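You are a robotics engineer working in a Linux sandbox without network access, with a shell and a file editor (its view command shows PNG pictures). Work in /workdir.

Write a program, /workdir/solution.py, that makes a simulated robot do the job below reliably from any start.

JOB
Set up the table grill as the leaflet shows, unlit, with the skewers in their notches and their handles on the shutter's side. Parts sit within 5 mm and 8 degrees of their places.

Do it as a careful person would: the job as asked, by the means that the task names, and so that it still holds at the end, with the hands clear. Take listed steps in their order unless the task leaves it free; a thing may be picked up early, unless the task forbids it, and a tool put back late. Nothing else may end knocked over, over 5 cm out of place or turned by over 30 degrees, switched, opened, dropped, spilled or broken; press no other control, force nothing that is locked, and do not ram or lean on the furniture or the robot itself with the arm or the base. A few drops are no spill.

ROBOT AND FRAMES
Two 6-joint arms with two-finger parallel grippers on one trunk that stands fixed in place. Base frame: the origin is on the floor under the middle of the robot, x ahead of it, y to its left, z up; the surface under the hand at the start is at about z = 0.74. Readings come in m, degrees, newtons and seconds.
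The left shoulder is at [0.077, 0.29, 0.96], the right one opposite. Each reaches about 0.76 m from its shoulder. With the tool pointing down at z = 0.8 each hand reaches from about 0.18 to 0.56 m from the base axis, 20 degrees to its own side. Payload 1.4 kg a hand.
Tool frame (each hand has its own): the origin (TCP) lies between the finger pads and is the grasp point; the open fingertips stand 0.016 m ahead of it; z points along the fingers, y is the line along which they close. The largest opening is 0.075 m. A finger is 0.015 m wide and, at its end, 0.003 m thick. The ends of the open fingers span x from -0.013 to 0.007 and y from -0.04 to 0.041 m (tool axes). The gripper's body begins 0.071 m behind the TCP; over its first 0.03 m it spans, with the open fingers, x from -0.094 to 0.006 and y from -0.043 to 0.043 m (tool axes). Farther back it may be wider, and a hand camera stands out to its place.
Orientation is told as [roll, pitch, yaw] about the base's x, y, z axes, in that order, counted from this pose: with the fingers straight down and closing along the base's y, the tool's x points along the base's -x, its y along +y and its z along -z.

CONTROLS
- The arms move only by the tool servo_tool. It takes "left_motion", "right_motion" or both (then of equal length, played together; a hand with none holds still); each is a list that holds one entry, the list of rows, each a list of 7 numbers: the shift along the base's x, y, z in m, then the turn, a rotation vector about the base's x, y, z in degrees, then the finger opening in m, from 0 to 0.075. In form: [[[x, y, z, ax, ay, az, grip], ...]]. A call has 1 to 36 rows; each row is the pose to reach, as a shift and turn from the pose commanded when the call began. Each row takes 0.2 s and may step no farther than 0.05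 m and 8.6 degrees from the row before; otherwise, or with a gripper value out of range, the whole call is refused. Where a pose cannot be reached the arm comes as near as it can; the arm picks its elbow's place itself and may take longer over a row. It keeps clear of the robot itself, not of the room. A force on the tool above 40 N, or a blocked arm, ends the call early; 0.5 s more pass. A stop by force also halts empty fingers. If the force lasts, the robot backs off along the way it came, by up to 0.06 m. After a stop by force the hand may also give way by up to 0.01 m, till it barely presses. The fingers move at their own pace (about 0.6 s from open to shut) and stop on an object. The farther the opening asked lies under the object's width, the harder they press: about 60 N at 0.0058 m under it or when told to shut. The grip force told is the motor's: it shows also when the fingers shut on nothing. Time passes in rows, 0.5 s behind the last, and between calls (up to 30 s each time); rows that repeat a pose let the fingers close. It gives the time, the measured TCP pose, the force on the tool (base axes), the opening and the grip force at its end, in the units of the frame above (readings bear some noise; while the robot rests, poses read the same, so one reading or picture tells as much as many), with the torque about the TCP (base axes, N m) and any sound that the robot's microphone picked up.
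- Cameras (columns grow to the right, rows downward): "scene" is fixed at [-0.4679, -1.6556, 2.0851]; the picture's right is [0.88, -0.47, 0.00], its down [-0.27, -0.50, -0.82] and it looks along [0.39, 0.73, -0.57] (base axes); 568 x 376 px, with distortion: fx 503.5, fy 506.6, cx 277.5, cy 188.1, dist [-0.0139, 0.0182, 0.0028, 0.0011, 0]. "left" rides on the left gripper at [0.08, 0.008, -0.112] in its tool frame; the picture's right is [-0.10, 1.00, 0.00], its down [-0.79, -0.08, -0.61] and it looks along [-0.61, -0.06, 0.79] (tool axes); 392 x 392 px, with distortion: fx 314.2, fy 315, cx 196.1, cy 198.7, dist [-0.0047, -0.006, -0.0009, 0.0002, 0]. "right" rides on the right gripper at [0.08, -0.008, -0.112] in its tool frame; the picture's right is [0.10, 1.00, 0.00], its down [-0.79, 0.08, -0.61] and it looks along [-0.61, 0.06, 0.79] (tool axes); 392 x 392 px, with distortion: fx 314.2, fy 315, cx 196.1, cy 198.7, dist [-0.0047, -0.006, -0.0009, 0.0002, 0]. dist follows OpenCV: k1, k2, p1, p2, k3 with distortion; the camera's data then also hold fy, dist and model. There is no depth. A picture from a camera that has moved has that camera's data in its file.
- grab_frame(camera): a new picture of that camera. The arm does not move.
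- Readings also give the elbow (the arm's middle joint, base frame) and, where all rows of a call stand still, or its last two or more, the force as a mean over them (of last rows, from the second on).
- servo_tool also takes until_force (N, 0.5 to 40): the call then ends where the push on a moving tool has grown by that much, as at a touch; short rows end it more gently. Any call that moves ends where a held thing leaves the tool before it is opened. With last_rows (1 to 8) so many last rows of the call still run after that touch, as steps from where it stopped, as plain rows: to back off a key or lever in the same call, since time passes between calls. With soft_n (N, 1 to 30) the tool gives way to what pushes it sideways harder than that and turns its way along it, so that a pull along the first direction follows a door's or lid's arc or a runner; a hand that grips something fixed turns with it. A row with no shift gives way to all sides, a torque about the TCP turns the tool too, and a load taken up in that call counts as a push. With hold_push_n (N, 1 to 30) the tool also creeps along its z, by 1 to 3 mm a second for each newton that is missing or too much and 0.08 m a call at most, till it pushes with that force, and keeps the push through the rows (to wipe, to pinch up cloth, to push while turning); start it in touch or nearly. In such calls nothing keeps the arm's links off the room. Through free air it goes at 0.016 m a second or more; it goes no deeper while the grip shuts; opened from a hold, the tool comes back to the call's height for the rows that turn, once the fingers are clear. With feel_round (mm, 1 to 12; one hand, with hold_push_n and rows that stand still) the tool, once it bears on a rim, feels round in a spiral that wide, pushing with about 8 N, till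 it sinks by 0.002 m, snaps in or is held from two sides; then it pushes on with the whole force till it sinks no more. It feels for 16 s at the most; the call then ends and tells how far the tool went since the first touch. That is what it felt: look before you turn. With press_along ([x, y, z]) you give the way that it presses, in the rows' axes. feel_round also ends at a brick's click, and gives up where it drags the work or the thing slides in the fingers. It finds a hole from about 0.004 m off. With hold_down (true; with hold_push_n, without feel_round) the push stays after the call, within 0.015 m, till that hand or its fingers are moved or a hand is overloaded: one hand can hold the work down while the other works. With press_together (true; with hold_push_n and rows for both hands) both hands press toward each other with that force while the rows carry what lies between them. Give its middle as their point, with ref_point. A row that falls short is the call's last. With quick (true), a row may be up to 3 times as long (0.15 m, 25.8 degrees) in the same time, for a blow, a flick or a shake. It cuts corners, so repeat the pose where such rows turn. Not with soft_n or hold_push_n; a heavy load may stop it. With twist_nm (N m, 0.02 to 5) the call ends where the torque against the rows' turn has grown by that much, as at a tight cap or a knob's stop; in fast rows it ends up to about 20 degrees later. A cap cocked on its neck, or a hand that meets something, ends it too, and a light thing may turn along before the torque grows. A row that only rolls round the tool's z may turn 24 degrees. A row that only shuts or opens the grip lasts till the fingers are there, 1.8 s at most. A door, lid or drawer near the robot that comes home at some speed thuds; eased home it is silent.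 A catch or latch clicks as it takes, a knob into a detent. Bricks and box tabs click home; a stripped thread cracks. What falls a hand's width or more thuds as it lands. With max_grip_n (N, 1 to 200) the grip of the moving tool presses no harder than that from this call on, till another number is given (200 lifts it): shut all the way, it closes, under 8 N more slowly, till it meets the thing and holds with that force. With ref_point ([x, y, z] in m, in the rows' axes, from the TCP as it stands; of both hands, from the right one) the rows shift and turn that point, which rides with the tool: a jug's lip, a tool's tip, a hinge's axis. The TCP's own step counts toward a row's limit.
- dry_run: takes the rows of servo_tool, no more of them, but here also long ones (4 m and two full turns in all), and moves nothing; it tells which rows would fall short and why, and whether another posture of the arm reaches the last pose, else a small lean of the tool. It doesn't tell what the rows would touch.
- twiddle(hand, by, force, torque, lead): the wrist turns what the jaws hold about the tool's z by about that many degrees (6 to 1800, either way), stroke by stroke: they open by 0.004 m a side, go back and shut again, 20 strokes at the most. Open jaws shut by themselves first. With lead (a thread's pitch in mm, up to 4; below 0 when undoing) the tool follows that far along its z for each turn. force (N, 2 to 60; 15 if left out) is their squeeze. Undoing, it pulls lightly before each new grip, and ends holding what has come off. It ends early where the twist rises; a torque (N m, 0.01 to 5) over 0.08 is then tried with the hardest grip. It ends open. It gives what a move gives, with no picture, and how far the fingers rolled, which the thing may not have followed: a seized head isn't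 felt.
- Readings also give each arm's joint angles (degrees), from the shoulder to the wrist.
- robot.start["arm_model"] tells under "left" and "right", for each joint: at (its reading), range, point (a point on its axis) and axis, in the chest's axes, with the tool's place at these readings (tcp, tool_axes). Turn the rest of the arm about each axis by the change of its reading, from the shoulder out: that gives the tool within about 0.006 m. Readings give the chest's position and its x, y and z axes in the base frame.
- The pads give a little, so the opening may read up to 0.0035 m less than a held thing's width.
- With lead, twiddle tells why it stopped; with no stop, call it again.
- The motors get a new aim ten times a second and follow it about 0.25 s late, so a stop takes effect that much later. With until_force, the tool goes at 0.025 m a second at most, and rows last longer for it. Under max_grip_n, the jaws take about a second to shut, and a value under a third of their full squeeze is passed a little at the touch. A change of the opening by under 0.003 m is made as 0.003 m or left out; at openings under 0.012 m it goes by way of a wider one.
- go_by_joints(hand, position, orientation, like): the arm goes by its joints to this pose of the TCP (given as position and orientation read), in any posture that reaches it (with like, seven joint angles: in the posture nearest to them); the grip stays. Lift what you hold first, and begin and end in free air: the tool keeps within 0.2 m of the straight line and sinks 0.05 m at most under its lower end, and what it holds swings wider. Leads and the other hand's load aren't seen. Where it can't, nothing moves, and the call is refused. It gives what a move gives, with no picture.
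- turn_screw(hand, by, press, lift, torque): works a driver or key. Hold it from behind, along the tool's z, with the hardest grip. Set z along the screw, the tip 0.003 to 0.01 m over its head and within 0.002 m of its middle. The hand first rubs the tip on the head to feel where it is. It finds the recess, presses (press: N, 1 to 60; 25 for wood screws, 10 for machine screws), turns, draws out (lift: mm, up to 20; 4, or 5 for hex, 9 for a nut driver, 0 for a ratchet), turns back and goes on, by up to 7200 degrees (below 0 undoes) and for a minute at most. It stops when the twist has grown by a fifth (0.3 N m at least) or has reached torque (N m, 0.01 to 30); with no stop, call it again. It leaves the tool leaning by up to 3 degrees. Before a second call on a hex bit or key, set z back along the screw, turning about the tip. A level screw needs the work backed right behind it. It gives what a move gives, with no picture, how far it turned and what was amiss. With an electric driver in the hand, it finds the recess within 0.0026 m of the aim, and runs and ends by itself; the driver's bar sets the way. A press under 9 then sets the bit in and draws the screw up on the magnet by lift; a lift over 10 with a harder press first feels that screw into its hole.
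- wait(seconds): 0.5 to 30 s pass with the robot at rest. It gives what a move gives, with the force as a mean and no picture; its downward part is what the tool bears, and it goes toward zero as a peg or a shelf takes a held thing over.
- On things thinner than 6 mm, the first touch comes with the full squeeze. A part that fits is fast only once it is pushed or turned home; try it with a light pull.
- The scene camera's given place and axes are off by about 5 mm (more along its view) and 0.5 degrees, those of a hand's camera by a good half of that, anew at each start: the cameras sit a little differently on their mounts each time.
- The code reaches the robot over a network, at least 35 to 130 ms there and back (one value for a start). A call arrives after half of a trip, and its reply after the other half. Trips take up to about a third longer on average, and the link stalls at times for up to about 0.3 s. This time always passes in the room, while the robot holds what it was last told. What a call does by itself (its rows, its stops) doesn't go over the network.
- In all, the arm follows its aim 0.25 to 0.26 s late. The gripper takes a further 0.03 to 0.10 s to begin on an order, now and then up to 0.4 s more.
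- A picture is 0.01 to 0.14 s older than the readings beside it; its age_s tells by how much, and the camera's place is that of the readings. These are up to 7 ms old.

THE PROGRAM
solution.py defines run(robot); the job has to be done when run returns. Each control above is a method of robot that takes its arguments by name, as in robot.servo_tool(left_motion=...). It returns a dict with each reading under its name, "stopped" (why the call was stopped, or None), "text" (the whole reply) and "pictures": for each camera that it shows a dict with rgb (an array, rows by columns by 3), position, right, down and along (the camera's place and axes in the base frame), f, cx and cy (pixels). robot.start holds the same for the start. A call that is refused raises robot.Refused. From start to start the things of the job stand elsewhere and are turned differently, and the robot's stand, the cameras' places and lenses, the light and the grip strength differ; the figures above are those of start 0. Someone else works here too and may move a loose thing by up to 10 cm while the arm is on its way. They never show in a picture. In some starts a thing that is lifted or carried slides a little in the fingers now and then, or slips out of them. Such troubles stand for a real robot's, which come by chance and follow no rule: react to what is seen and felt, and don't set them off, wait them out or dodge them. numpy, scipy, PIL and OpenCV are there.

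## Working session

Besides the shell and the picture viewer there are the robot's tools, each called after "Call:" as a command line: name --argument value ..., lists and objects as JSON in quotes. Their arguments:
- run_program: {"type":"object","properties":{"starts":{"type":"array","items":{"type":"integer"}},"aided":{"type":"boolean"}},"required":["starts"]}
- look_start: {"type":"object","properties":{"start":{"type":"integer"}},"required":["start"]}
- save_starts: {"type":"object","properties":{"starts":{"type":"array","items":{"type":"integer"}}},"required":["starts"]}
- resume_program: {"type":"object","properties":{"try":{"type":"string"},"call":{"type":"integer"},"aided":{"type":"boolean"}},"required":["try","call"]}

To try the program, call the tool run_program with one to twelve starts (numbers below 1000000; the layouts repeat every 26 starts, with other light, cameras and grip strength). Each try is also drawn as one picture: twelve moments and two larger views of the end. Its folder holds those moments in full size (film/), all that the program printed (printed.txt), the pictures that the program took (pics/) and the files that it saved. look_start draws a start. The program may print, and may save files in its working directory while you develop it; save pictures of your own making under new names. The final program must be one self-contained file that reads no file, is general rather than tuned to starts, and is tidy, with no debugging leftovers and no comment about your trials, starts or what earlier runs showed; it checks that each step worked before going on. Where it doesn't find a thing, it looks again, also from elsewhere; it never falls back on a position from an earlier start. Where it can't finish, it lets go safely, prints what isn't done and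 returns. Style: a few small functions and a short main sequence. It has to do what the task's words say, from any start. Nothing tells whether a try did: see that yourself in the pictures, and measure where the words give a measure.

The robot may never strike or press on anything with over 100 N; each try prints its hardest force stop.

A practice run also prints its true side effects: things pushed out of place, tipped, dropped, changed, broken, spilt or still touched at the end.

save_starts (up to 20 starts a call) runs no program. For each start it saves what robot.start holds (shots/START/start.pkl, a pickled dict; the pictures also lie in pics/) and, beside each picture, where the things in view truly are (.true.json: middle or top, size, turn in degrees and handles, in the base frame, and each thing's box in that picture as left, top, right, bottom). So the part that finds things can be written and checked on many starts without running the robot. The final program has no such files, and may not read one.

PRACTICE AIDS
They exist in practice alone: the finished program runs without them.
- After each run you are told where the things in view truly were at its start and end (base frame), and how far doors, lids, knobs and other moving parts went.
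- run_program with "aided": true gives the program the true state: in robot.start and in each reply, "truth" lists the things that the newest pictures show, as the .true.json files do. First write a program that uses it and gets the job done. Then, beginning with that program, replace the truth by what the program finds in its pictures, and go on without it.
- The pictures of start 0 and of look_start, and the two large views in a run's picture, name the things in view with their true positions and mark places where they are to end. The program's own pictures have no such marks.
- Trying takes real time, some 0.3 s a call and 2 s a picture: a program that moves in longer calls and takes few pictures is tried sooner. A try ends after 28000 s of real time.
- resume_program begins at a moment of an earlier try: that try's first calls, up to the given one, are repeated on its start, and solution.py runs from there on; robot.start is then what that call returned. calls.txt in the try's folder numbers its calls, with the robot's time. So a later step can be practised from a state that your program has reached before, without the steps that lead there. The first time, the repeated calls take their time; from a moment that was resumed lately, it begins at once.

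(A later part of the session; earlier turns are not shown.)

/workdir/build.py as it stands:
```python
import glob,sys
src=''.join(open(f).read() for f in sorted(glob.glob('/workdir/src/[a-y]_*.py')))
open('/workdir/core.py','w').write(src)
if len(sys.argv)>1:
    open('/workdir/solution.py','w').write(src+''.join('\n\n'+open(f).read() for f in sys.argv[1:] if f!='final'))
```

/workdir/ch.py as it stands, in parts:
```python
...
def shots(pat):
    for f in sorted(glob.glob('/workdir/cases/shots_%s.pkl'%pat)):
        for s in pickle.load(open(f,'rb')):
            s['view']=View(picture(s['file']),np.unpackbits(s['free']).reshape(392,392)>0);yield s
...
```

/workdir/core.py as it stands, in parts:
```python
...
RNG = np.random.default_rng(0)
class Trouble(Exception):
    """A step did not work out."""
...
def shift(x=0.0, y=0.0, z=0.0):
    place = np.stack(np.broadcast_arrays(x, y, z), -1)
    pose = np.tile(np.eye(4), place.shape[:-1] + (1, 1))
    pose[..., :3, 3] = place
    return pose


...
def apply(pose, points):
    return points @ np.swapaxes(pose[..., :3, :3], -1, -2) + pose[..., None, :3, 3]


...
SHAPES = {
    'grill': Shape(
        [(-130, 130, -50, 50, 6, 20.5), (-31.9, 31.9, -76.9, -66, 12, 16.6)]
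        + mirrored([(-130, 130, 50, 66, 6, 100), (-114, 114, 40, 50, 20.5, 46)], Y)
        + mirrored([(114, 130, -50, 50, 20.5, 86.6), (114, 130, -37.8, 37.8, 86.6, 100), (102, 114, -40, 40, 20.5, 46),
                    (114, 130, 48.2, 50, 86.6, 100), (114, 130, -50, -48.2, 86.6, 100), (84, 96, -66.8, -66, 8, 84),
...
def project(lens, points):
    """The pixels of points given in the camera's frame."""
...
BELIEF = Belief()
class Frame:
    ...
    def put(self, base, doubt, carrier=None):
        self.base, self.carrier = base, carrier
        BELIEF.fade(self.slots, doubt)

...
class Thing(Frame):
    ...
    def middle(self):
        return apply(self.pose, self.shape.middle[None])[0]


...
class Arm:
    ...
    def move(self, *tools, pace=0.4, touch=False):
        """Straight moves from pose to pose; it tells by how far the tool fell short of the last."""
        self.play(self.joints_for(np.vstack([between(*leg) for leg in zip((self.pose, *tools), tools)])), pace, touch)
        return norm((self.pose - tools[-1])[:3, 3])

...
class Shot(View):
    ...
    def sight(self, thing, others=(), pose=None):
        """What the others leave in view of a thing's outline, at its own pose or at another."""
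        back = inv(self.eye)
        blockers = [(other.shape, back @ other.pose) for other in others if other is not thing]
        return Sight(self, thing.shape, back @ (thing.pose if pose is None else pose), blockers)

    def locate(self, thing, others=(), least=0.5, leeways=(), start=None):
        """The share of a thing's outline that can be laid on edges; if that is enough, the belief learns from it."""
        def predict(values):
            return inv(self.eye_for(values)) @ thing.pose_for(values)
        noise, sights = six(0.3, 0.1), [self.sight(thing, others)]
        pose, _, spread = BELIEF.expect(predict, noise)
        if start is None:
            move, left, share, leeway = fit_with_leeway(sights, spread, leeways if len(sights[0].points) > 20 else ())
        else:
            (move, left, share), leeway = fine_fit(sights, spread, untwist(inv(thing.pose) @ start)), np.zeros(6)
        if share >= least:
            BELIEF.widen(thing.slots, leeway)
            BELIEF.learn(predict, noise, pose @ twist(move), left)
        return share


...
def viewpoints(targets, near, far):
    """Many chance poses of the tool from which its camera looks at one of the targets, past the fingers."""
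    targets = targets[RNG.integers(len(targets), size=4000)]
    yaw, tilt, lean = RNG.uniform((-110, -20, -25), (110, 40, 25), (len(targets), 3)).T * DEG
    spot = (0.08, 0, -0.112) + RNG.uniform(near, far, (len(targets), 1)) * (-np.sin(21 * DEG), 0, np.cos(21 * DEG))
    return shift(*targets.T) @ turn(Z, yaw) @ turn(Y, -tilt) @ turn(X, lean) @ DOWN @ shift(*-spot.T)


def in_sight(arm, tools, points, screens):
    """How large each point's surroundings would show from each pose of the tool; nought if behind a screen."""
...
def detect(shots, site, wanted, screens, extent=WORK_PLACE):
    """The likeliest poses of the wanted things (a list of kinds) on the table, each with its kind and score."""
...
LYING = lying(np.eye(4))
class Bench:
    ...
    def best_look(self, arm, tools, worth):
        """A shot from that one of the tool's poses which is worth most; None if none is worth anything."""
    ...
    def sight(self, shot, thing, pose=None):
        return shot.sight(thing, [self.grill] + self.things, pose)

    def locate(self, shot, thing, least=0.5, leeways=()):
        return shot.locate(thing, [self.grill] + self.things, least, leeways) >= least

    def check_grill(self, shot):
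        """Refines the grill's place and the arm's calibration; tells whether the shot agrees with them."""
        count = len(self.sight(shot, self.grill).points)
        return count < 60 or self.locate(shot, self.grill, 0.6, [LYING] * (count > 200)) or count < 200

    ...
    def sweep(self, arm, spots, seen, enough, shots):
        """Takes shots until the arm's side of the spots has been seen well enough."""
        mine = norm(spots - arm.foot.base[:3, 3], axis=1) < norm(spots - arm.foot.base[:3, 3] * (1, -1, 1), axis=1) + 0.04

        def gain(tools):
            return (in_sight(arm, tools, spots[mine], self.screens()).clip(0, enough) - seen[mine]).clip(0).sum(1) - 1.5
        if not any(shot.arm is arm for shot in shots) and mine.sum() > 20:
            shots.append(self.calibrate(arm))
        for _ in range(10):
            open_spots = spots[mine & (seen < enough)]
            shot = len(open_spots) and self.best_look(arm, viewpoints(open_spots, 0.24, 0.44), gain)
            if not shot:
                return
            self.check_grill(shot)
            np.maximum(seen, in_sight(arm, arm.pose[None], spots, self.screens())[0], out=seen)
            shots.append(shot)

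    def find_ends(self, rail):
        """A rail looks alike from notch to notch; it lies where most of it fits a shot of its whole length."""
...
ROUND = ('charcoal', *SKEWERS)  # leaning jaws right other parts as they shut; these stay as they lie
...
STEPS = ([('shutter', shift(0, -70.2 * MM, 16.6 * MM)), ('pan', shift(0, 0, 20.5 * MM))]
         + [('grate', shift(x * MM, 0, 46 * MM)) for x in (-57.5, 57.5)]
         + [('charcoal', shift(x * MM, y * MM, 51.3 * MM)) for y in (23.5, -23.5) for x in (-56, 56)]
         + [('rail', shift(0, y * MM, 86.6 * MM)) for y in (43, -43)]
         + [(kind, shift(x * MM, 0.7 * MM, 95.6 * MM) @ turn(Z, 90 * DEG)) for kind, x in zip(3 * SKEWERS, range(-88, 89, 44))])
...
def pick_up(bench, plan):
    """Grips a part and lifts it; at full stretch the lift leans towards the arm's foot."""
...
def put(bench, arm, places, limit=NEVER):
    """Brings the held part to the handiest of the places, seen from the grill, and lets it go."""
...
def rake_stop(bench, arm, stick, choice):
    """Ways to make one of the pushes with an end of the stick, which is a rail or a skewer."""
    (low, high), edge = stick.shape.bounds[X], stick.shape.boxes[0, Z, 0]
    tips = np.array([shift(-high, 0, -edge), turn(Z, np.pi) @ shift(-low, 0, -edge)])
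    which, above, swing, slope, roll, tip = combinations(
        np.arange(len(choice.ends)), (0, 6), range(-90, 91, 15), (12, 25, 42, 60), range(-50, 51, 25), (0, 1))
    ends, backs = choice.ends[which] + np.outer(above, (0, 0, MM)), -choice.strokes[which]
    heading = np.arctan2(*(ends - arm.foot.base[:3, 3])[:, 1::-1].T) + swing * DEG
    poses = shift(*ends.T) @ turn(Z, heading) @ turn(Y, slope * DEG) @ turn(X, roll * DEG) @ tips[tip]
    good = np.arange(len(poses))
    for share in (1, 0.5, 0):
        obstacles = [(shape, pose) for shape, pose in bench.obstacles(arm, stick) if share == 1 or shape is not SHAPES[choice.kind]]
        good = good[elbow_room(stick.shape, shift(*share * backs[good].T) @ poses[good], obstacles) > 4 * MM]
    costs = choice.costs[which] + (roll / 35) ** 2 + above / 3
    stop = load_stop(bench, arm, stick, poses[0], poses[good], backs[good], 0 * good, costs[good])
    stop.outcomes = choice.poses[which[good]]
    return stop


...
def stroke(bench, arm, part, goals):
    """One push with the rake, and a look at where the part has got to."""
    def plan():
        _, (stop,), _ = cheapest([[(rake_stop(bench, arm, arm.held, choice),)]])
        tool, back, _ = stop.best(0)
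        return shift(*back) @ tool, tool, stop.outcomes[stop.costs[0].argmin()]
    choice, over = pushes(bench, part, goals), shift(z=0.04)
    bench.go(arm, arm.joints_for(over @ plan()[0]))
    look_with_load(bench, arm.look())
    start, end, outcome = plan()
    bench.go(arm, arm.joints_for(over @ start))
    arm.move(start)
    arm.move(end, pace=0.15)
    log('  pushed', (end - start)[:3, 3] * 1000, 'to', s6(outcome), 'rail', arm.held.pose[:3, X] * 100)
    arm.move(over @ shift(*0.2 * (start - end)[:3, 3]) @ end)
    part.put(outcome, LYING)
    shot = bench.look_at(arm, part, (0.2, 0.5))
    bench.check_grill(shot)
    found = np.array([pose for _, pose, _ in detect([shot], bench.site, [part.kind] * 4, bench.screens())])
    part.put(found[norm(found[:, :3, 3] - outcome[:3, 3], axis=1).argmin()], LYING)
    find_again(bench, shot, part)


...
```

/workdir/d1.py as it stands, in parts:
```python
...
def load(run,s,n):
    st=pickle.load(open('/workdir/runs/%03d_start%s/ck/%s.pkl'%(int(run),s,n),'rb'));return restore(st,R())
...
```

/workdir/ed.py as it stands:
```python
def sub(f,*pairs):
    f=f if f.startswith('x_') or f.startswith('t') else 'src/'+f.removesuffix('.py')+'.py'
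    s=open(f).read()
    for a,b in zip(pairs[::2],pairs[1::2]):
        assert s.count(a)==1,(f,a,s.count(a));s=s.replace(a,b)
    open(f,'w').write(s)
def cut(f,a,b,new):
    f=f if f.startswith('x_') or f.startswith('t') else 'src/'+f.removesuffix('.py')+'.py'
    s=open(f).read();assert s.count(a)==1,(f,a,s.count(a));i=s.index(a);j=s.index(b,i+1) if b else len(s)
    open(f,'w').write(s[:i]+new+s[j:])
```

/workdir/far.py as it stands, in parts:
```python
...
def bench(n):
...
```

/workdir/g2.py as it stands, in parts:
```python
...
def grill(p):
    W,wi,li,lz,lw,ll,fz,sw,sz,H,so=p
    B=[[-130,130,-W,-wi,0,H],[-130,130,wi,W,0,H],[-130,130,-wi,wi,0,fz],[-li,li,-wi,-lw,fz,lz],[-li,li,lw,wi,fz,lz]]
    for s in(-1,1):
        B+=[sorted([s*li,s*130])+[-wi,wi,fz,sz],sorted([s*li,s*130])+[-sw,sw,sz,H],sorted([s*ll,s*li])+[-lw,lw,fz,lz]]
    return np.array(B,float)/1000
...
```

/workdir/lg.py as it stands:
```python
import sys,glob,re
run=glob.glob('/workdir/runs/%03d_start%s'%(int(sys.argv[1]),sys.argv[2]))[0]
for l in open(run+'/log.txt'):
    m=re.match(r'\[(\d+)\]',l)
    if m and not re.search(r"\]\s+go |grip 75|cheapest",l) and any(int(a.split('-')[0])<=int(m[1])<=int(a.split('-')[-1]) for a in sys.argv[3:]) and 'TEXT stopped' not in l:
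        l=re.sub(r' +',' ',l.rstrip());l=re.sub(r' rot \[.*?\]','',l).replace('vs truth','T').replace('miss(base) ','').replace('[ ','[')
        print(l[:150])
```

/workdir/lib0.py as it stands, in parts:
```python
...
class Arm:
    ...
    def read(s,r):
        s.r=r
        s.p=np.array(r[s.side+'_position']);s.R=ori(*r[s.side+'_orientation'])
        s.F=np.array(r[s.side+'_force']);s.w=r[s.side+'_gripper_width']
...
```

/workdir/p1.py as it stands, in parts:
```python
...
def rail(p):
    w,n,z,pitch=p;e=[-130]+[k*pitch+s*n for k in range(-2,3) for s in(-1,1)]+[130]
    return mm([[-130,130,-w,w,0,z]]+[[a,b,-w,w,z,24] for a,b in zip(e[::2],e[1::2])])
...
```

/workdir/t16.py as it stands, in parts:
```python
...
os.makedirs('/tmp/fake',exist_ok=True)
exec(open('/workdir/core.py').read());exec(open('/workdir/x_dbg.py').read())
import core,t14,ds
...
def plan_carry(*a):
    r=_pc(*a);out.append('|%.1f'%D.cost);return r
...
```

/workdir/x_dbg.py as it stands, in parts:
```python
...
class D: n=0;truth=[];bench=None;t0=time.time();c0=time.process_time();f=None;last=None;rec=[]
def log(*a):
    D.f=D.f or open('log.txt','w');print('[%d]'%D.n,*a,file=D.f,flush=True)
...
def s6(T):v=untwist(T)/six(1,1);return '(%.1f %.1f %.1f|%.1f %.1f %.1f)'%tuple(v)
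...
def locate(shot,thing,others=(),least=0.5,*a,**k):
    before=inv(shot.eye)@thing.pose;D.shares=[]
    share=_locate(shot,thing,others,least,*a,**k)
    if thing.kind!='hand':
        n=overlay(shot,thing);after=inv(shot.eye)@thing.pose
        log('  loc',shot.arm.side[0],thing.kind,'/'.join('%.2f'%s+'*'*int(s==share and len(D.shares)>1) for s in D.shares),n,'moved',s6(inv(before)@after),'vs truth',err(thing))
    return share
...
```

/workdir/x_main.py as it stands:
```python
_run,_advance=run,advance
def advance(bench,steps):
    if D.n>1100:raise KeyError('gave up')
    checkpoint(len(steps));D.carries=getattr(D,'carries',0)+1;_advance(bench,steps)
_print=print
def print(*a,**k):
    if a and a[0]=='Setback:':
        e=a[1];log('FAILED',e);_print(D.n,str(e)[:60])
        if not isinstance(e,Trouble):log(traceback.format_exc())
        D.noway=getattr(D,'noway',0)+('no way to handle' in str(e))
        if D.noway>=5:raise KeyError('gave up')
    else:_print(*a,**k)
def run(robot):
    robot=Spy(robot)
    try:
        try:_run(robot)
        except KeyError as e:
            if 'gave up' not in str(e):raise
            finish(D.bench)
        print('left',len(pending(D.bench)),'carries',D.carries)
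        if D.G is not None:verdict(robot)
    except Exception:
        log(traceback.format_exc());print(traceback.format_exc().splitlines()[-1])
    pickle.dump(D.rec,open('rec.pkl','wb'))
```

```bash
cd /workdir; cat > g6.py <<'EOF'
import glob,re,numpy as np
np.set_printoptions(precision=1,suppress=True,linewidth=200)
rows=[]
for f in sorted(glob.glob('/workdir/runs/02[2-6]*/log.txt')):
    go=None;prev={};cnt={'l':0,'r':0}
    for l in open(f):
        m=re.match(r'\[(\d+)\]\s+go (\w) \[(.*?)\]',l)
        if m:j=np.array(m[3].split(),float);go=(int(m[1]),m[2],j,prev.get(m[2],j));prev[m[2]]=j;continue
        m=re.match(r'\[(\d+)\]\s+loc (\w) grill (\S+) (\d+) moved \((.*?)\|(.*?)\)',l)
        if m and go and go[0]==int(m[1])-1:
            cnt[m[2]]+=1
            sh=[float(s.strip('*')) for s in m[3].split('/')]
            mv=np.array(m[5].split(),float)
            if cnt[m[2]]>5 and int(m[4])>150:rows.append((f.split('/')[3],int(m[1]),m[2],go[2],go[3],sh,mv,int(m[4])))
print(len(rows))
e=np.array([r[3][2] for r in rows]);d=np.array([np.linalg.norm(r[6]) for r in rows]);s=np.array([r[5][0] for r in rows])
for lo,hi in((30,42),(42,46),(46,50),(50,60),(60,80),(80,110),(110,170)):
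    k=(e>=lo)&(e<hi);print(lo,hi,k.sum(),'med %.1f p90 %.1f'%(np.median(d[k]),np.percentile(d[k],90)),'bad',(s[k]<.75).sum())
import collections
bad=collections.Counter(r[0] for r in rows if r[5][0]<.75);print(bad)
for r in rows:
    if (r[5][0]<.75 or np.linalg.norm(r[6])>8) and bad[r[0]]<8:print(r[0],r[1],r[2],r[3].round(),(r[3]-r[4]).round(),r[5],r[6],r[7])
EOF
python g6.py | cut -c1-190
```

```text
2974
30 42 200 med 1.4 p90 2.7 bad 5
42 46 402 med 1.5 p90 2.8 bad 19
46 50 344 med 1.3 p90 2.5 bad 8
50 60 737 med 1.3 p90 2.8 bad 24
60 80 754 med 1.3 p90 2.8 bad 11
80 110 469 med 1.5 p90 3.1 bad 5
110 170 68 med 1.4 p90 3.1 bad 1
Counter({'024_start101': 38, '022_start65': 8, '025_start120': 7, '024_start94': 5, '026_start153': 5, '023_start83': 3, '025_start94': 3, '025_start101': 2, '022_start55': 1, '025_start127'
022_start53 161 l [-14.  43.  61.  67.  23.   2.] [ 11.   2.  -5.  -6.  20. -60.] [0.94] [-7.1 -4.3  0.5] 583
022_start55 145 r [ 12.  46.  67.  71. -14. 106.] [ -7.  -4.  14.  -3. -12.   0.] [0.36, 0.5] [-0.  0.  0.] 300
022_start63 226 l [-17.  48.  50.  78.  20. -48.] [ 19.  -1.  -3.   3.  18. -93.] [0.79, 0.8] [-6.7  5.5  1.4] 732
022_start76 186 l [-33.  44.  59.  54.   2.   6.] [  0.  -3.   4. -16.  -6. -53.] [0.87, 0.89] [10.3  3.7  0.2] 651
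023_start79 161 l [-32.  50.  44.  74.   0. -39.] [  -7.    9.  -22.    1.   -3. -101.] [0.83, 0.83] [-8.6 -1.3  0.3] 563
023_start83 791 l [ 27.  -3. 107.  79.  14.  15.] [ 54. -45.  46.   6.  18. 113.] [0.73, 0.74] [ 0.4 -0.1 -0.2] 286
023_start83 837 l [-45.  25.  80.  80.  -2. -36.] [-48.  17.  -5.   0.  -4.  58.] [0.68, 0.7] [ 1.  -0.9 -0.8] 396
023_start83 877 l [30. 17. 93. 67.  8. 55.] [ 54. -28.  33.  -1.   9.  26.] [0.68] [-0.6  0.7 -0.4] 171
023_start89 201 l [-24.  32.  78.  54.   4.  77.] [  3.  -7.   8. -14.   3.  14.] [0.86, 0.87] [ 3.3 11.6 -0. ] 411
024_start102 160 l [-32.  40.  62.  60.   7. -17.] [-5. -0. -6.  8. 16.  6.] [0.84, 0.84] [10.5 -3.5  0.2] 808
024_start102 208 r [ 20.  30.  85.  51. -16.  60.] [  1. -22.  39. -23. -21.  43.] [0.84, 0.84] [-9.   2.6 -0.5] 666
024_start115 165 l [-30.  46.  56.  72. -11.   2.] [ -3.   7. -14.   4. -13. -61.] [0.87, 0.88] [11.4  5.5 -0.2] 719
024_start115 334 l [-30.  32.  80.  49.  -9.  14.] [ -4.  -5.   7. -18. -10. -50.] [0.9, 0.9] [12.1  4.9 -0.7] 604
024_start94 459 l [-12.  15.  90.  48.   9. -95.] [-19. -37.  47. -19.  -6.   6.] [0.58, 0.89] [ -2.6 -13.5  -6.7] 280
024_start94 1117 l [-12.  61.  43.  46.  10.  81.] [ 34.  33. -50. -11.  28.  25.] [0.42, 0.92] [10.4 10.2  3.2] 185
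024_start94 1129 r [ 26.  59.  47.  45.   4. 110.] [ 28.  42. -82.  31.   9.  28.] [0.72, 0.76] [-3.  -8.3 -0.9] 183
024_start94 1137 r [ 29.  58.  45.  46.  11. 112.] [ 2. -2. -1.  2.  1. -0.] [0.73, 0.83] [-7.7 -1.5  1.2] 221
024_start94 1264 r [ 28.  49.  62.  67. -16.  90.] [28. -4.  1. 21. -8. 12.] [0.71, 0.75] [-0.8 -0.6  0.7] 225
025_start101 44 r [ 11.  54.  45.  44. -29. -62.] [ -4.  52. -43. -33. -40.  12.] [0.52, 0.78] [-9.2 18.2 13.1] 565
025_start101 58 l [ -22.   45.   63.   60.   -1. -110.] [-36.  16. -37.   5.  -5. -50.] [0.9, 0.91] [ 3.6 -8.5 -1.4] 501
025_start101 111 l [-36.  47.  69.  21. -29. -24.] [-15.  -9.  26. -37. -34.  87.] [0.71] [-0.   2.3  1.6] 179
025_start120 98 r [30. 58. 45. 39. 21. 17.] [ 0. -3.  5. -4.  4. -6.] [0.7, 0.71] [-1.   0.3  1.1] 356
025_start120 304 l [-24.  54.  42.  54.  18. -98.] [  -7.    2.  -10.   -2.  -20. -164.] [0.84, 0.83] [-14.5   0.2   0. ] 580
025_start120 372 l [-35.  52.  46.  47.  -1. -62.] [ -11.    4.   -9.   -6.  -26. -114.] [0.82, 0.81] [-17.   -2.9   0.6] 621
025_start120 613 l [-19.  63.  37.  59.  38.  54.] [ -1.   9.  -9.  -2.  21. 146.] [0.65, 0.89] [5.5 6.4 1.2] 388
025_start120 615 l [-45.  58.  44.  53. -16.  54.] [-26.  -5.   6.  -7. -54.  -1.] [0.7, 0.86] [-7.  -6.4 -2.1] 483
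025_start120 618 l [-20.  60.  53.  34.  49.  44.] [ 25.   2.   9. -19.  65.  -9.] [0.7, 0.71] [ 2.2 -0.1 -0.7] 355
025_start120 626 l [-24.  60.  44.  33.  43.  30.] [ -4.   0.  -9.  -0.  -5. -14.] [0.58, 0.61] [ 0.  0. -0.] 227
025_start120 738 l [-24.  53.  51.  50.  32.  32.] [-1. -4.  6. -7.  1. -1.] [0.42, 0.52] [-0.  0. -0.] 335
025_start120 971 r [-15.  23.  89.  67. -19.  -7.] [ -31.  -30.   33.   24.  -10. -112.] [0.71, 0.73] [ 0.5  0.7 -0.3] 350
025_start127 83 r [44. 52. 45. 49. 22. 18.] [ 44. -10.  -8.  16.  56.  84.] [0.38, 0.39] [0. 0. 0.] 331
025_start94 318 l [-31.  50.  50.  48.  -2. -51.] [ -14.   -3.   -2.   -8.  -39. -118.] [0.33, 0.8] [  4.1 -15.6  -1.3] 535
025_start94 444 l [-26.  56.  45.  50.  13. -92.] [  -1.   13.  -22.    5.  -10. -139.] [0.89, 0.91] [-12.8   0.    0.6] 504
025_start94 565 l [-25.  47.  59.  45.  -8. -88.] [  6. -11.  18. -15.  15.  18.] [0.43, 0.73] [ -1.2 -10.3   0.5] 199
025_start94 568 l [-28.  52.  53.  47.   5.  42.] [ -4.   5.  -6.   2.  14. 130.] [0.87, 0.92] [2.3 7.8 0.7] 313
025_start94 701 l [-26.  54.  48.  44.  25.  28.] [ -4.  -3.  -7.   7. -14.  -7.] [0.58, 0.67] [ 2.1  0.3 -1. ] 342
026_start146 89 r [28. 48. 51. 61. 14. -4.] [ 11. -10.   9.  -4.  50.  67.] [0.95] [ 5.4  9.7 -0.9] 724
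026_start146 359 l [-41.  47.  56.  46. -11. -52.] [ -15.   -7.   12.  -24.  -30. -117.] [0.83, 0.83] [-11.1  -6.4   0.4] 567
026_start153 57 l [-20.  49.  55.  57.   2. -67.] [ -6.   3.  -8.  14.  11. -56.] [0.92, 0.92] [ 3.  -7.5  0.3] 743
026_start153 114 r [40. 49. 42. 56. 17. 28.] [  1. -16.   8.  18.   2.  10.] [0.94] [ 0.2 -6.  -5.7] 479
026_start153 363 r [ 17.  58.  42.  46. -15.  96.] [ -9.  49. -72.   7.   0.  -2.] [0.37, 0.51] [0. 0. 0.] 280
026_start153 581 r [  7.  45.  41.  70. -22.  78.] [  8.  37. -55.  14.  -3.  -3.] [0.41, 0.68] [ 0.4 27.1 -0.2] 346
026_start153 587 l [-15.  49.  61.  49.  33.  54.] [-37.  38. -41. -16.  38.  34.] [0.36, 0.56] [ 0. -0.  0.] 338
026_start153 589 l [-21.  43.  61.  51.   2. -46.] [  -6.   -5.   -0.    2.  -31. -100.] [0.37, 0.41] [-0.  0.  0.] 719
026_start153 591 l [-16.  48.  52.  60.   4. -11.] [ 5.  4. -9.  9.  1. 35.] [0.39, 0.47] [-0.  0.  0.] 729
```

```bash
cd /workdir; cat >> g6.py <<'EOF'
print('-----')
ok=[r for r in rows if bad[r[0]]<8]
for r in sorted(ok,key=lambda r:(r[3]-r[4])[2]):
    d=r[3]-r[4]
    if d[2]<-40 and r[3][2]<52:print('%s %d %s e%.0f d%s'%(r[0][4:],r[1],r[2],r[3][2],d[1:4].round()),r[5],r[6],r[7])
EOF
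python g6.py | sed -n '/-----/,$p' | awk 'NR<400' > /tmp/o.txt; wc -l /tmp/o.txt; head -45 /tmp/o.txt | cut -c1-120; python - <<'EOF'
import pickle,numpy as np,json,glob
r=pickle.load(open('/workdir/runs/026_start153/rec.pkl','rb'))
print(r[580]); print(r[579][1].keys())
print(open(sorted(glob.glob('/workdir/runs/026_start153/pics/*.json'))[20]).read()[:900])
EOF
sed -n '578,584p' runs/026_start153/calls.txt | cut -c1-200
```

```text
181 /tmp/o.txt
-----
start94 183 r e40 d[  52. -115.   78.] [0.91, 0.93] [0.8 0.2 0.9] 319
start112 108 r e41 d[  54. -114.   66.] [0.83, 0.83] [-0.3  1.   0.8] 215
start76 249 r e42 d[  56. -105.   44.] [0.94] [ 0.2  0.5 -0. ] 221
start83 871 l e50 d[  41. -104.   96.] [0.85, 0.85] [ 0.1  0.2 -0.4] 477
start120 270 r e42 d[  49. -102.   54.] [0.81, 0.8] [-0.3 -0.2  0.4] 218
start130 129 r e42 d[ 52. -97.  44.] [0.96] [ 0.4 -1.6 -0.4] 203
start52 254 r e41 d[ 49. -95.  51.] [0.87, 0.94] [-0.7 -0.2 -0.7] 214
start102 250 r e44 d[ 50. -95.  39.] [0.96] [-1.1 -0.9 -0.6] 216
start52 126 r e45 d[ 50. -94.  44.] [0.94] [ 1.  -1.9  0. ] 199
start83 829 l e43 d[ 46. -93.  68.] [0.85, 0.84] [-0.4 -0.1  0.2] 308
start53 235 r e46 d[ 47. -90.  43.] [0.95] [ 1.  -0.5 -0.1] 272
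start83 249 r e44 d[ 43. -90.  50.] [0.97] [-2.4 -3.8 -0.3] 280
start120 1410 l e41 d[ 45. -90.  38.] [0.94] [ 2.  -0.2  0.6] 333
start120 1220 l e42 d[ 44. -88.  33.] [0.92] [ 1.6 -0.4  0.6] 362
start120 1041 l e41 d[ 43. -87.  41.] [0.94] [ 1.2 -0.   0.2] 341
start132 338 r e46 d[ 44. -86.  46.] [0.96] [ 0.4 -0.2 -0.5] 311
start138 240 r e48 d[ 40. -86.  55.] [0.91, 0.93] [-0.4 -0.6 -0.8] 309
start138 154 r e40 d[ 34. -84.  58.] [0.93] [1.3 2.1 1.1] 187
start102 49 l e46 d[ 49. -84.  26.] [0.95] [ 0.3 -1.8  0.2] 454
start94 1277 l e48 d[ 46. -84.  28.] [0.95] [-0.4  0.6  0. ] 244
start86 111 r e42 d[ 33. -83.  55.] [0.89, 0.87] [1.9 1.3 1.1] 202
start91 558 l e40 d[ 34. -82.  38.] [0.89, 0.9] [0.6 1.2 1.9] 290
start94 1129 r e47 d[ 42. -82.  31.] [0.72, 0.76] [-3.  -8.3 -0.9] 183
start94 275 r e42 d[ 31. -82.  62.] [0.93] [1.6 0.1 1.6] 241
start93 358 r e52 d[ 40. -80.  41.] [0.9, 0.89] [ 0.  -0.1 -0.2] 220
start87 51 l e52 d[ 45. -79.  20.] [0.93] [1.3 1.8 1.4] 463
start146 169 r e45 d[ 29. -79.  58.] [0.94] [1.3 1.5 0.7] 192
start89 498 r e46 d[ 58. -79.  17.] [0.95] [ 0.5  0.4 -0.1] 185
start83 808 r e43 d[ 59. -78.   5.] [0.92] [-0.5 -0.9 -0.2] 410
start83 192 r e41 d[ 32. -77.  48.] [0.94] [0.2 0.8 0.3] 183
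start76 97 r e41 d[ 34. -77.  35.] [0.93] [-0.8 -0.6  0.3] 257
start115 589 l e41 d[ 34. -77.  38.] [0.92] [-0.1  1.   0.4] 348
start79 261 r e42 d[ 36. -75.  40.] [0.91] [-0.7  0.2 -0.2] 198
start102 102 r e45 d[ 32. -75.  27.] [0.93] [-0.3 -0.5  0.4] 265
start94 1024 r e44 d[ 63. -74.  14.] [0.91, 0.92] [ 1.1  0.3 -1. ] 372
start146 285 r e42 d[ 31. -73.  52.] [0.97] [-0.5  0.8 -0.1] 230
start153 363 r e42 d[ 49. -72.   7.] [0.37, 0.51] [0. 0. 0.] 280
start91 48 l e50 d[ 38. -72.  21.] [0.93] [-3.2  0.9 -0.6] 486
start94 120 l e42 d[ 36. -72.  16.] [0.93] [ 0.5  0.  -1.2] 567
start130 776 l e52 d[ 62. -72.  10.] [0.97] [-0.2  0.2 -0.2] 201
start101 794 l e40 d[ 31. -72.  49.] [0.87, 0.9] [ 1.4 -0.6 -0.3] 365
start93 493 l e41 d[ 25. -71.  32.] [0.91, 0.93] [-0.6  0.7 -0.7] 403
start67 270 r e46 d[ 30. -71.  49.] [0.97] [ 0.5 -0.2 -0.5] 240
start69 382 l e48 d[ 32. -71.  40.] [0.89, 0.89] [-1.2 -0.8 -0.5] 380
({'camera': 'right'}, {'stopped': None, 'taken': '', 'truth': [{'name': 'ash pan', 'centre': [0.596, 0.067, 0.772], 'size': [0.2, 0.076, 0.024], 'yaw': -76.0, 'tilt': 0, 'foot_top_z': [0.76, 0.784]}, {'name': 'fire grate', 'centre': [0.582, 0.126, 0.798], 'size': [0.11, 0.097, 0.024], 'yaw': -76.0, 'tilt': 0, 'foot_top_z': [0.786, 0.81]}, {'name': 'fire grate', 'centre': [0.608, 0.013, 0.798], 'size': [0.11, 0.097, 0.024], 'yaw': -77.0, 'tilt': 0, 'foot_top_z': [0.786, 0.81]}, {'name': 'charcoal stick', 'centre': [0.562, 0.117, 0.803], 'size': [0.085, 0.025, 0.023], 'yaw': -75.0, 'tilt': 0, 'foot_top_z': [0.792, 0.815]}, {'name': 'charcoal stick', 'centre': [0.631, 0.023, 0.803], 'size': [0.085, 0.025, 0.023], 'yaw': 103.0, 'tilt': 0, 'foot_top_z': [0.792, 0.815]}, {'name': 'charcoal stick', 'centre': [0.768, 0.026, 0.751], 'size': [0.085, 0.025, 0.023], 'yaw': 27.0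, 'tilt': 0, 'foot_top_z': [0.74, 0.763]}, {'name': 'charcoal stick', 'centre': [0.607, 0.13, 0.803], 'size': [0.085, 0.025, 0.023], 'yaw': -79.0, 'tilt': 0, 'foot_top_z': [0.792, 0.815]}, {'name': 'skewer rail', 'centre': [0.414, 0.06, 0.752], 'size': [0.26, 0.009, 0.024], 'yaw': -86.0, 'tilt': 0, 'foot_top_z': [0.74, 0.764]}, {'name': 'skewer rail', 'centre': [0.443, 0.044, 0.752], 'size': [0.26, 0.009, 0.024], 'yaw': -82.0, 'tilt': 0, 'foot_top_z': [0.74, 0.764]}, {'name': 'chicken skewer', 'centre': [0.478, 0.316, 0.754], 'size': [0.027, 0.166, 0.021], 'yaw': 2.0, 'tilt': 0, 'foot_top_z': [0.744, 0.765]}, {'name': 'leek skewer', 'centre': [0.622, 0.32, 0.754], 'size': [0.027, 0.166, 0.021], 'yaw': 2.0, 'tilt': 0, 'foot_top_z': [0.744, 0.765]}, {'name': 'chicken skewer', 'centre': [0.526, 0.317, 0.754], 'size': [0.027, 0.166, 0.021], 'yaw': 2.0, 'tilt': 0, 'foot_top_z': [0.744, 0.765]}, {'name': 'leek skewer', 'centre': [0.774, 0.241, 0.75], 'size': [0.027, 0.166, 0.021], 'yaw': 17.0, 'tilt': 0, 'foot_top_z': [0.74, 0.761]}, {'name': 'chicken skewer', 'centre': [0.574, 0.319, 0.754], 'size': [0.027, 0.166, 0.021], 'yaw': 2.0, 'tilt': 0, 'foot_top_z': [0.744, 0.765]}, {'name': 'clay table grill', 'centre': [0.589, 0.067, 0.79], 'size': [0.26, 0.143, 0.1], 'yaw': -76.0, 'tilt': 0, 'foot_top_z': [0.74, 0.84]}, {'name': 'drilled slat', 'centre': [0.574, -0.429, 0.75], 'size': [0.018, 0.17, 0.02], 'yaw': 0.0, 'tilt': 0, 'foot_top_z': [0.74, 0.76]}]})
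dict_keys(['stopped', 'clock', 'left_position', 'left_orientation', 'left_force', 'left_mean force', 'left_wrist_torque', 'left_gripper_width', 'left_gripper_force', 'left_joint angles', 'left_elbow', 'right_position', 'right_orientation', 'right_force', 'right_mean force', 'right_wrist_torque', 'right_gripper_width', 'right_gripper_force', 'right_joint angles', 'right_elbow', "right joints allow a turn about the tool's z of", 'chest position', 'chest axes', 'truth'])
{"position": [0.5741, -0.4065, 1.15], "right": [-0.8257, -0.2463, -0.5075], "down": [-0.4722, 0.794, 0.383], "along": [0.3086, 0.5559, -0.7719], "f": 314.2, "cx": 196.1, "cy": 198.7, "fy": 315.0, "dist": [-0.0047, -0.006, -0.0009, 0.0002, 0], "model": "radial", "age_s": 0.042}
578 1438.5 s servo_tool
579 1438.5 s grab_frame
580 1441.2 s servo_tool
581 1441.2 s grab_frame
582 1448.0 s servo_tool
583 1448.1 s grab_frame
584 1456.7 s servo_tool
```

```bash
cd /workdir; cat > /tmp/e3.py <<'EOF'
from ed import *
sub('c_arm','        if share >= least:\n            BELIEF.widen','        share -= 0.1 * leeway.any()\n        if share >= least:\n            BELIEF.widen')
sub('f_bench','''            self.check_grill(shot)
            np.maximum(seen, in_sight(arm, arm.pose[None], spots, self.screens())[0], out=seen)
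            shots.append(shot)''','''            if self.check_grill(shot):
                np.maximum(seen, in_sight(arm, arm.pose[None], spots, self.screens())[0], out=seen)
                shots.append(shot)''')
sub('i_slide','    good = np.arange(len(poses))\n','    good = RNG.permutation(len(poses))[:15000]\n')
cut('i_slide','    arm.move(start)\n',None,'''    for pose in (shift(z=0.01) @ start, start, start):
        arm.move(pose)
    arm.move(end, pace=0.15)
    log('  pushed', (end - start)[:3, 3] * 1000, 'to', s6(outcome), 'rail', arm.held.pose[:3, X] * 100)
    arm.move(over @ shift(*0.2 * (start - end)[:3, 3]) @ end)
    follow(bench, arm, part, outcome)


def follow(bench, arm, part, outcome):
    """Finds where a push has left a part."""
    spots = np.vstack(apply(np.array([part.pose, outcome]), RNG.choice(part.shape.skin, 50)))
    spots += RNG.normal(size=spots.shape) * (0.015, 0.015, 0)
    for _ in range(4):
        shot = bench.best_look(arm, viewpoints(spots, 0.2, 0.48), lambda tools: np.mean(
            in_sight(arm, tools, spots, bench.screens()) ** 0.3, 1))
        if shot and bench.check_grill(shot):
            screens = bench.screens() + [(arm.held.shape.cores, arm.held.pose)]
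            for _, pose, _ in detect([shot], outcome, [part.kind] * 3, screens, (-0.15, 0.15, -0.15, 0.15)):
                part.put(pose, LYING)
                if norm((pose - outcome)[:3, 3]) < 0.05 and len(bench.sight(shot, part).points) > 45 and bench.locate(shot, part, 0.72):
                    return
    raise Trouble('the %s was lost from sight' % part.kind)
''')
EOF
PYTHONPATH=. python /tmp/e3.py; grep -n "least" src/*.py | cut -c1-150; grep -h "loc . chicken\|loc . leek" runs/026*/log.txt | awk '{print $5}' | sed 's/\*//g' | awk -F/ '{print int($1*20)/20}' | sort | uniq -c; python lg.py 26 138 509 517 525 533 759 767 | grep loc
```

```text
src/a_geo.py:273:def solve_joints(tool, least_bend=0.0):
src/a_geo.py:274:    """The joint angles for tool poses seen from the arm's foot; the elbow keeps the least bend if the arm is too short."""
src/a_geo.py:282:    cosine = np.clip((out ** 2 + up ** 2 - upper ** 2 - fore ** 2) / (2 * upper * fore), -1, np.cos(least_bend))
src/c_arm.py:205:    def locate(self, thing, others=(), least=0.5, leeways=(), start=None):
src/c_arm.py:216:        if share >= least:
src/f_bench.py:93:    def locate(self, shot, thing, least=0.5, leeways=()):
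src/f_bench.py:94:        return shot.locate(thing, [self.grill] + self.things, least, leeways) >= least
src/f_bench.py:127:        if share >= 0.7 and len(shot.sight(grill).points) > 600 and shot.locate(grill, least=0.7, start=pose) >= 0.7:
src/g_grip.py:67:        self.costs, self.checked, self.least = np.float32(costs), np.zeros(costs.shape, bool), costs.min(1)
src/g_grip.py:77:        ranks = np.where(self.checked, np.inf, self.costs + np.float32(totals - self.least)[:, None]).ravel()
src/g_grip.py:88:        self.checked[batch], self.least = True, self.costs.min(1)
src/g_grip.py:143:        totals = [[sum(stop.least for stop in carry) for carry in plan] for plan in plans]
src/i_slide.py:198:    log('RAKE', part.kind, s6(part.pose), pick.arm.side, pick.least[grip], end.least[grip], s6(inv(pick.part.pose) @ pick.arm.pose)
src/j_main.py:38:    put(bench, pick.arm, end.pose[None], end.least[grip] + 9)
      1 0.3
      2 0.6
      2 0.65
     14 0.7
     58 0.75
     91 0.8
    106 0.85
     95 0.9
     17 0.95
      1 1
[509] loc l grill 0.98 138 moved (0.6 2.6 -0.2|0.1 0.1 0.2) T
[509] loc l chicken 0.67*/0.63 96 moved (-4.5 -3.7 -0.1|-0.0 -0.1 13.6) T [-13.9 -23.4 0.1] tilt 0
[517] loc l chicken 0.90*/0.91 180 moved (-2.4 13.3 0.5|0.2 -0.2 6.6) T [-1.7 -0.4 0.1] tilt 0
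[525] loc l grill 0.97 125 moved (1.0 0.7 -0.6|0.0 0.1 -0.0) T
[525] loc l chicken 0.76*/0.75 47 moved (-6.7 15.2 0.1|-0.0 0.1 4.6) T [16.8 16.4 0.1] tilt 0
[533] loc l grill 0.97 82 moved (0.4 0.0 0.1|0.0 0.0 -0.0) T
[533] loc l chicken 0.77*/0.79 236 moved (-3.7 10.9 0.4|0.1 0.0 4.4) T [-1.6 -4.6 0.1] tilt 0
[759] loc l chicken 0.81*/0.80 50 moved (10.5 -15.3 0.5|-0.0 -0.0 -2.6) T [6.5 -13. 0.4] tilt 0
[767] loc l chicken 0.85*/0.85 161 moved (-0.5 5.4 0.1|0.0 0.0 1.3) T [-5. 1.1 0.4] tilt 0
```

```bash
cd /workdir; cat > /tmp/e4.py <<'EOF'
from ed import *
sub('i_slide','''                part.put(pose, LYING)
                if norm((pose - outcome)[:3, 3]) < 0.05 and len(bench.sight(shot, part).points) > 45 and bench.locate(shot, part, 0.72):
''','''                part.put(pose, LYING)
                shown = np.mean(in_sight(arm, arm.pose[None], apply(pose, part.shape.skin), bench.screens()) > 0)
                if norm((pose - outcome)[:3, 3]) < 0.05 and shown > 0.6 and bench.locate(shot, part, 0.7):
''')
sub('x_dbg.py',"int(s==share and len(D.shares)>1)","int(min(abs(s-share),abs(s-share-.1))<1e-9 and len(D.shares)>1)")
EOF
PYTHONPATH=. python /tmp/e4.py; python build.py x_dbg.py x_main.py; export OMP_NUM_THREADS=1; cat > fo1.py <<'EOF'
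import sys
exec(open('/workdir/far.py').read().split("if __name__=='__main__':\n  for n in range")[0])
def detect(shots,site,wanted,screens,*a):return [(0,site,1)]
b=bench(16);rail=next(t for t in b.things if t.kind=='rail');b.find_ends(rail)
pick,end,grip=pick_up(b,lambda:plan_carry(b,[rail],b.grill.pose@STEPS[8][1]))
for p in b.things:
    if p.kind in ROUND and p.middle[0]>.73:
        follow(b,pick.arm,p,p.pose);print(p.kind,np.mean(in_sight(pick.arm,pick.arm.pose[None],apply(p.pose,p.shape.skin),b.screens())>0),project(pick.arm.lens,apply(inv(pick.arm.camera.pose),p.middle[None])))
EOF
python fo1.py; timeout 500 python t16.py 2 | cut -c1-400
```

```text
2 57 364MB |1.7 shu l0.0 |0.9 pan r0.9 |0.2 gra l0.1 |0.3 gra r0.3 |1.6 cha l1.5 |2.4 cha r1.8 |1.8 cha l1.0 |6.7 cha r0.0 |2.6 cha r1.0 |0.3 rai l0.0 |0.2 rai l0.0 |0.0 chi l0.0 |0.0 lee l0.0 |0.0 chi l0.0 |1.9 lee l1.2 |0.3 chi l0.3
Traceback (most recent call last):
  File "/workdir/fo1.py", line 5, in <module>
    pick,end,grip=pick_up(b,lambda:plan_carry(b,[rail],b.grill.pose@STEPS[8][1]))
                  ~~~~~~~^^^^^^^^^^^^^^^^^^^^^^^^^^^^^^^^^^^^^^^^^^^^^^^^^^^^^^^^
  File "<string>", line 1417, in pick_up
  File "<string>", line 1409, in seize
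  File "/workdir/fo1.py", line 5, in <lambda>
    pick,end,grip=pick_up(b,lambda:plan_carry(b,[rail],b.grill.pose@STEPS[8][1]))
                                   ~~~~~~~~~~^^^^^^^^^^^^^^^^^^^^^^^^^^^^^^^^^^^
  File "<string>", line 34, in plan_carry
NameError: name 'out' is not defined. Did you mean: 'put'?
```

```bash
cd /workdir; export OMP_NUM_THREADS=1; sed -i 's/^b=bench(16)/out=[];b=bench(16)/' fo1.py; python fo1.py
```

```text
Traceback (most recent call last):
  File "/workdir/fo1.py", line 8, in <module>
    follow(b,pick.arm,p,p.pose);print(p.kind,np.mean(in_sight(pick.arm,pick.arm.pose[None],apply(p.pose,p.shape.skin),b.screens())>0),project(pick.arm.lens,apply(inv(pick.arm.camera.pose),p.middle[None])))
    ~~~~~~^^^^^^^^^^^^^^^^^^^^^
  File "<string>", line 1859, in follow
Trouble: the charcoal was lost from sight
```

```bash
cd /workdir; export OMP_NUM_THREADS=1; cat > fo1.py <<'EOF'
import sys
exec(open('/workdir/far.py').read().split("if __name__=='__main__':\n  for n in range")[0])
def detect(shots,site,wanted,screens,*a):
    a=shots[0].arm;print('   ',np.mean(in_sight(a,a.pose[None],apply(site,SHAPES[wanted[0]].skin),b.screens())>0).round(2),s6(a.pose),project(a.lens,apply(inv(a.camera.pose),site[None,:3,3])));return [(0,site,1)]
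for n in (16,23):
  out=[];b=bench(n);rail=next(t for t in b.things if t.kind=='rail');print(s6(b.grill.pose))
  pick,end,grip=pick_up(b,lambda:plan_carry(b,[rail],b.grill.pose@STEPS[8][1]));print(pick.arm.side,s6(inv(pick.arm.pose)@rail.pose))
  for p in b.things:
    if p.kind in ROUND and p.middle[0]>.73:
        print(p.kind,p.middle*1000)
        try:follow(b,pick.arm,p,p.pose)
        except Trouble as e:print(e)
EOF
python fo1.py
```

```text
(616.4 -37.0 740.0|0.0 0.0 -90.0)
right (-2.3 0.0 39.3|166.3 -0.0 -68.9)
charcoal [751.   72.  751.5]
    0.38 (602.5 -86.9 927.4|-85.1 116.4 10.9) [[164.752  88.558]]
    0.3 (604.8 -115.1 916.8|-83.3 117.9 21.0) [[153.437  98.288]]
    0.3 (548.9 -41.7 978.5|-75.0 128.2 0.6) [[160.65   80.717]]
    0.58 (584.1 -102.1 987.1|-97.6 109.3 2.5) [[166.041  73.151]]
the charcoal was lost from sight
leek [789.  241.  750.5]
    0.82 (574.9 22.9 941.3|-49.0 128.8 -2.7) [[264.86  132.088]]
(615.4 63.0 740.0|0.0 0.0 -90.0)
left (15.0 -0.0 35.4|-177.3 0.0 -31.3)
charcoal [763.   41.  751.5]
    0.77 (596.4 196.0 964.5|82.8 121.3 -6.0) [[220.41   86.437]]
leek [774.  241.  750.5]
    1.0 (583.2 315.8 989.9|77.2 131.5 11.5) [[220.945  74.827]]
```

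```bash
cd /workdir; sed -i 's/and shown > 0.6 and/and shown > 0.45 and/' src/i_slide.py; python build.py x_dbg.py x_main.py; python -c "
exec(open('/workdir/solution.py').read())"; rm -rf /tmp/src_027; cp -r src /tmp/src_027
```

```text
(no output)
```

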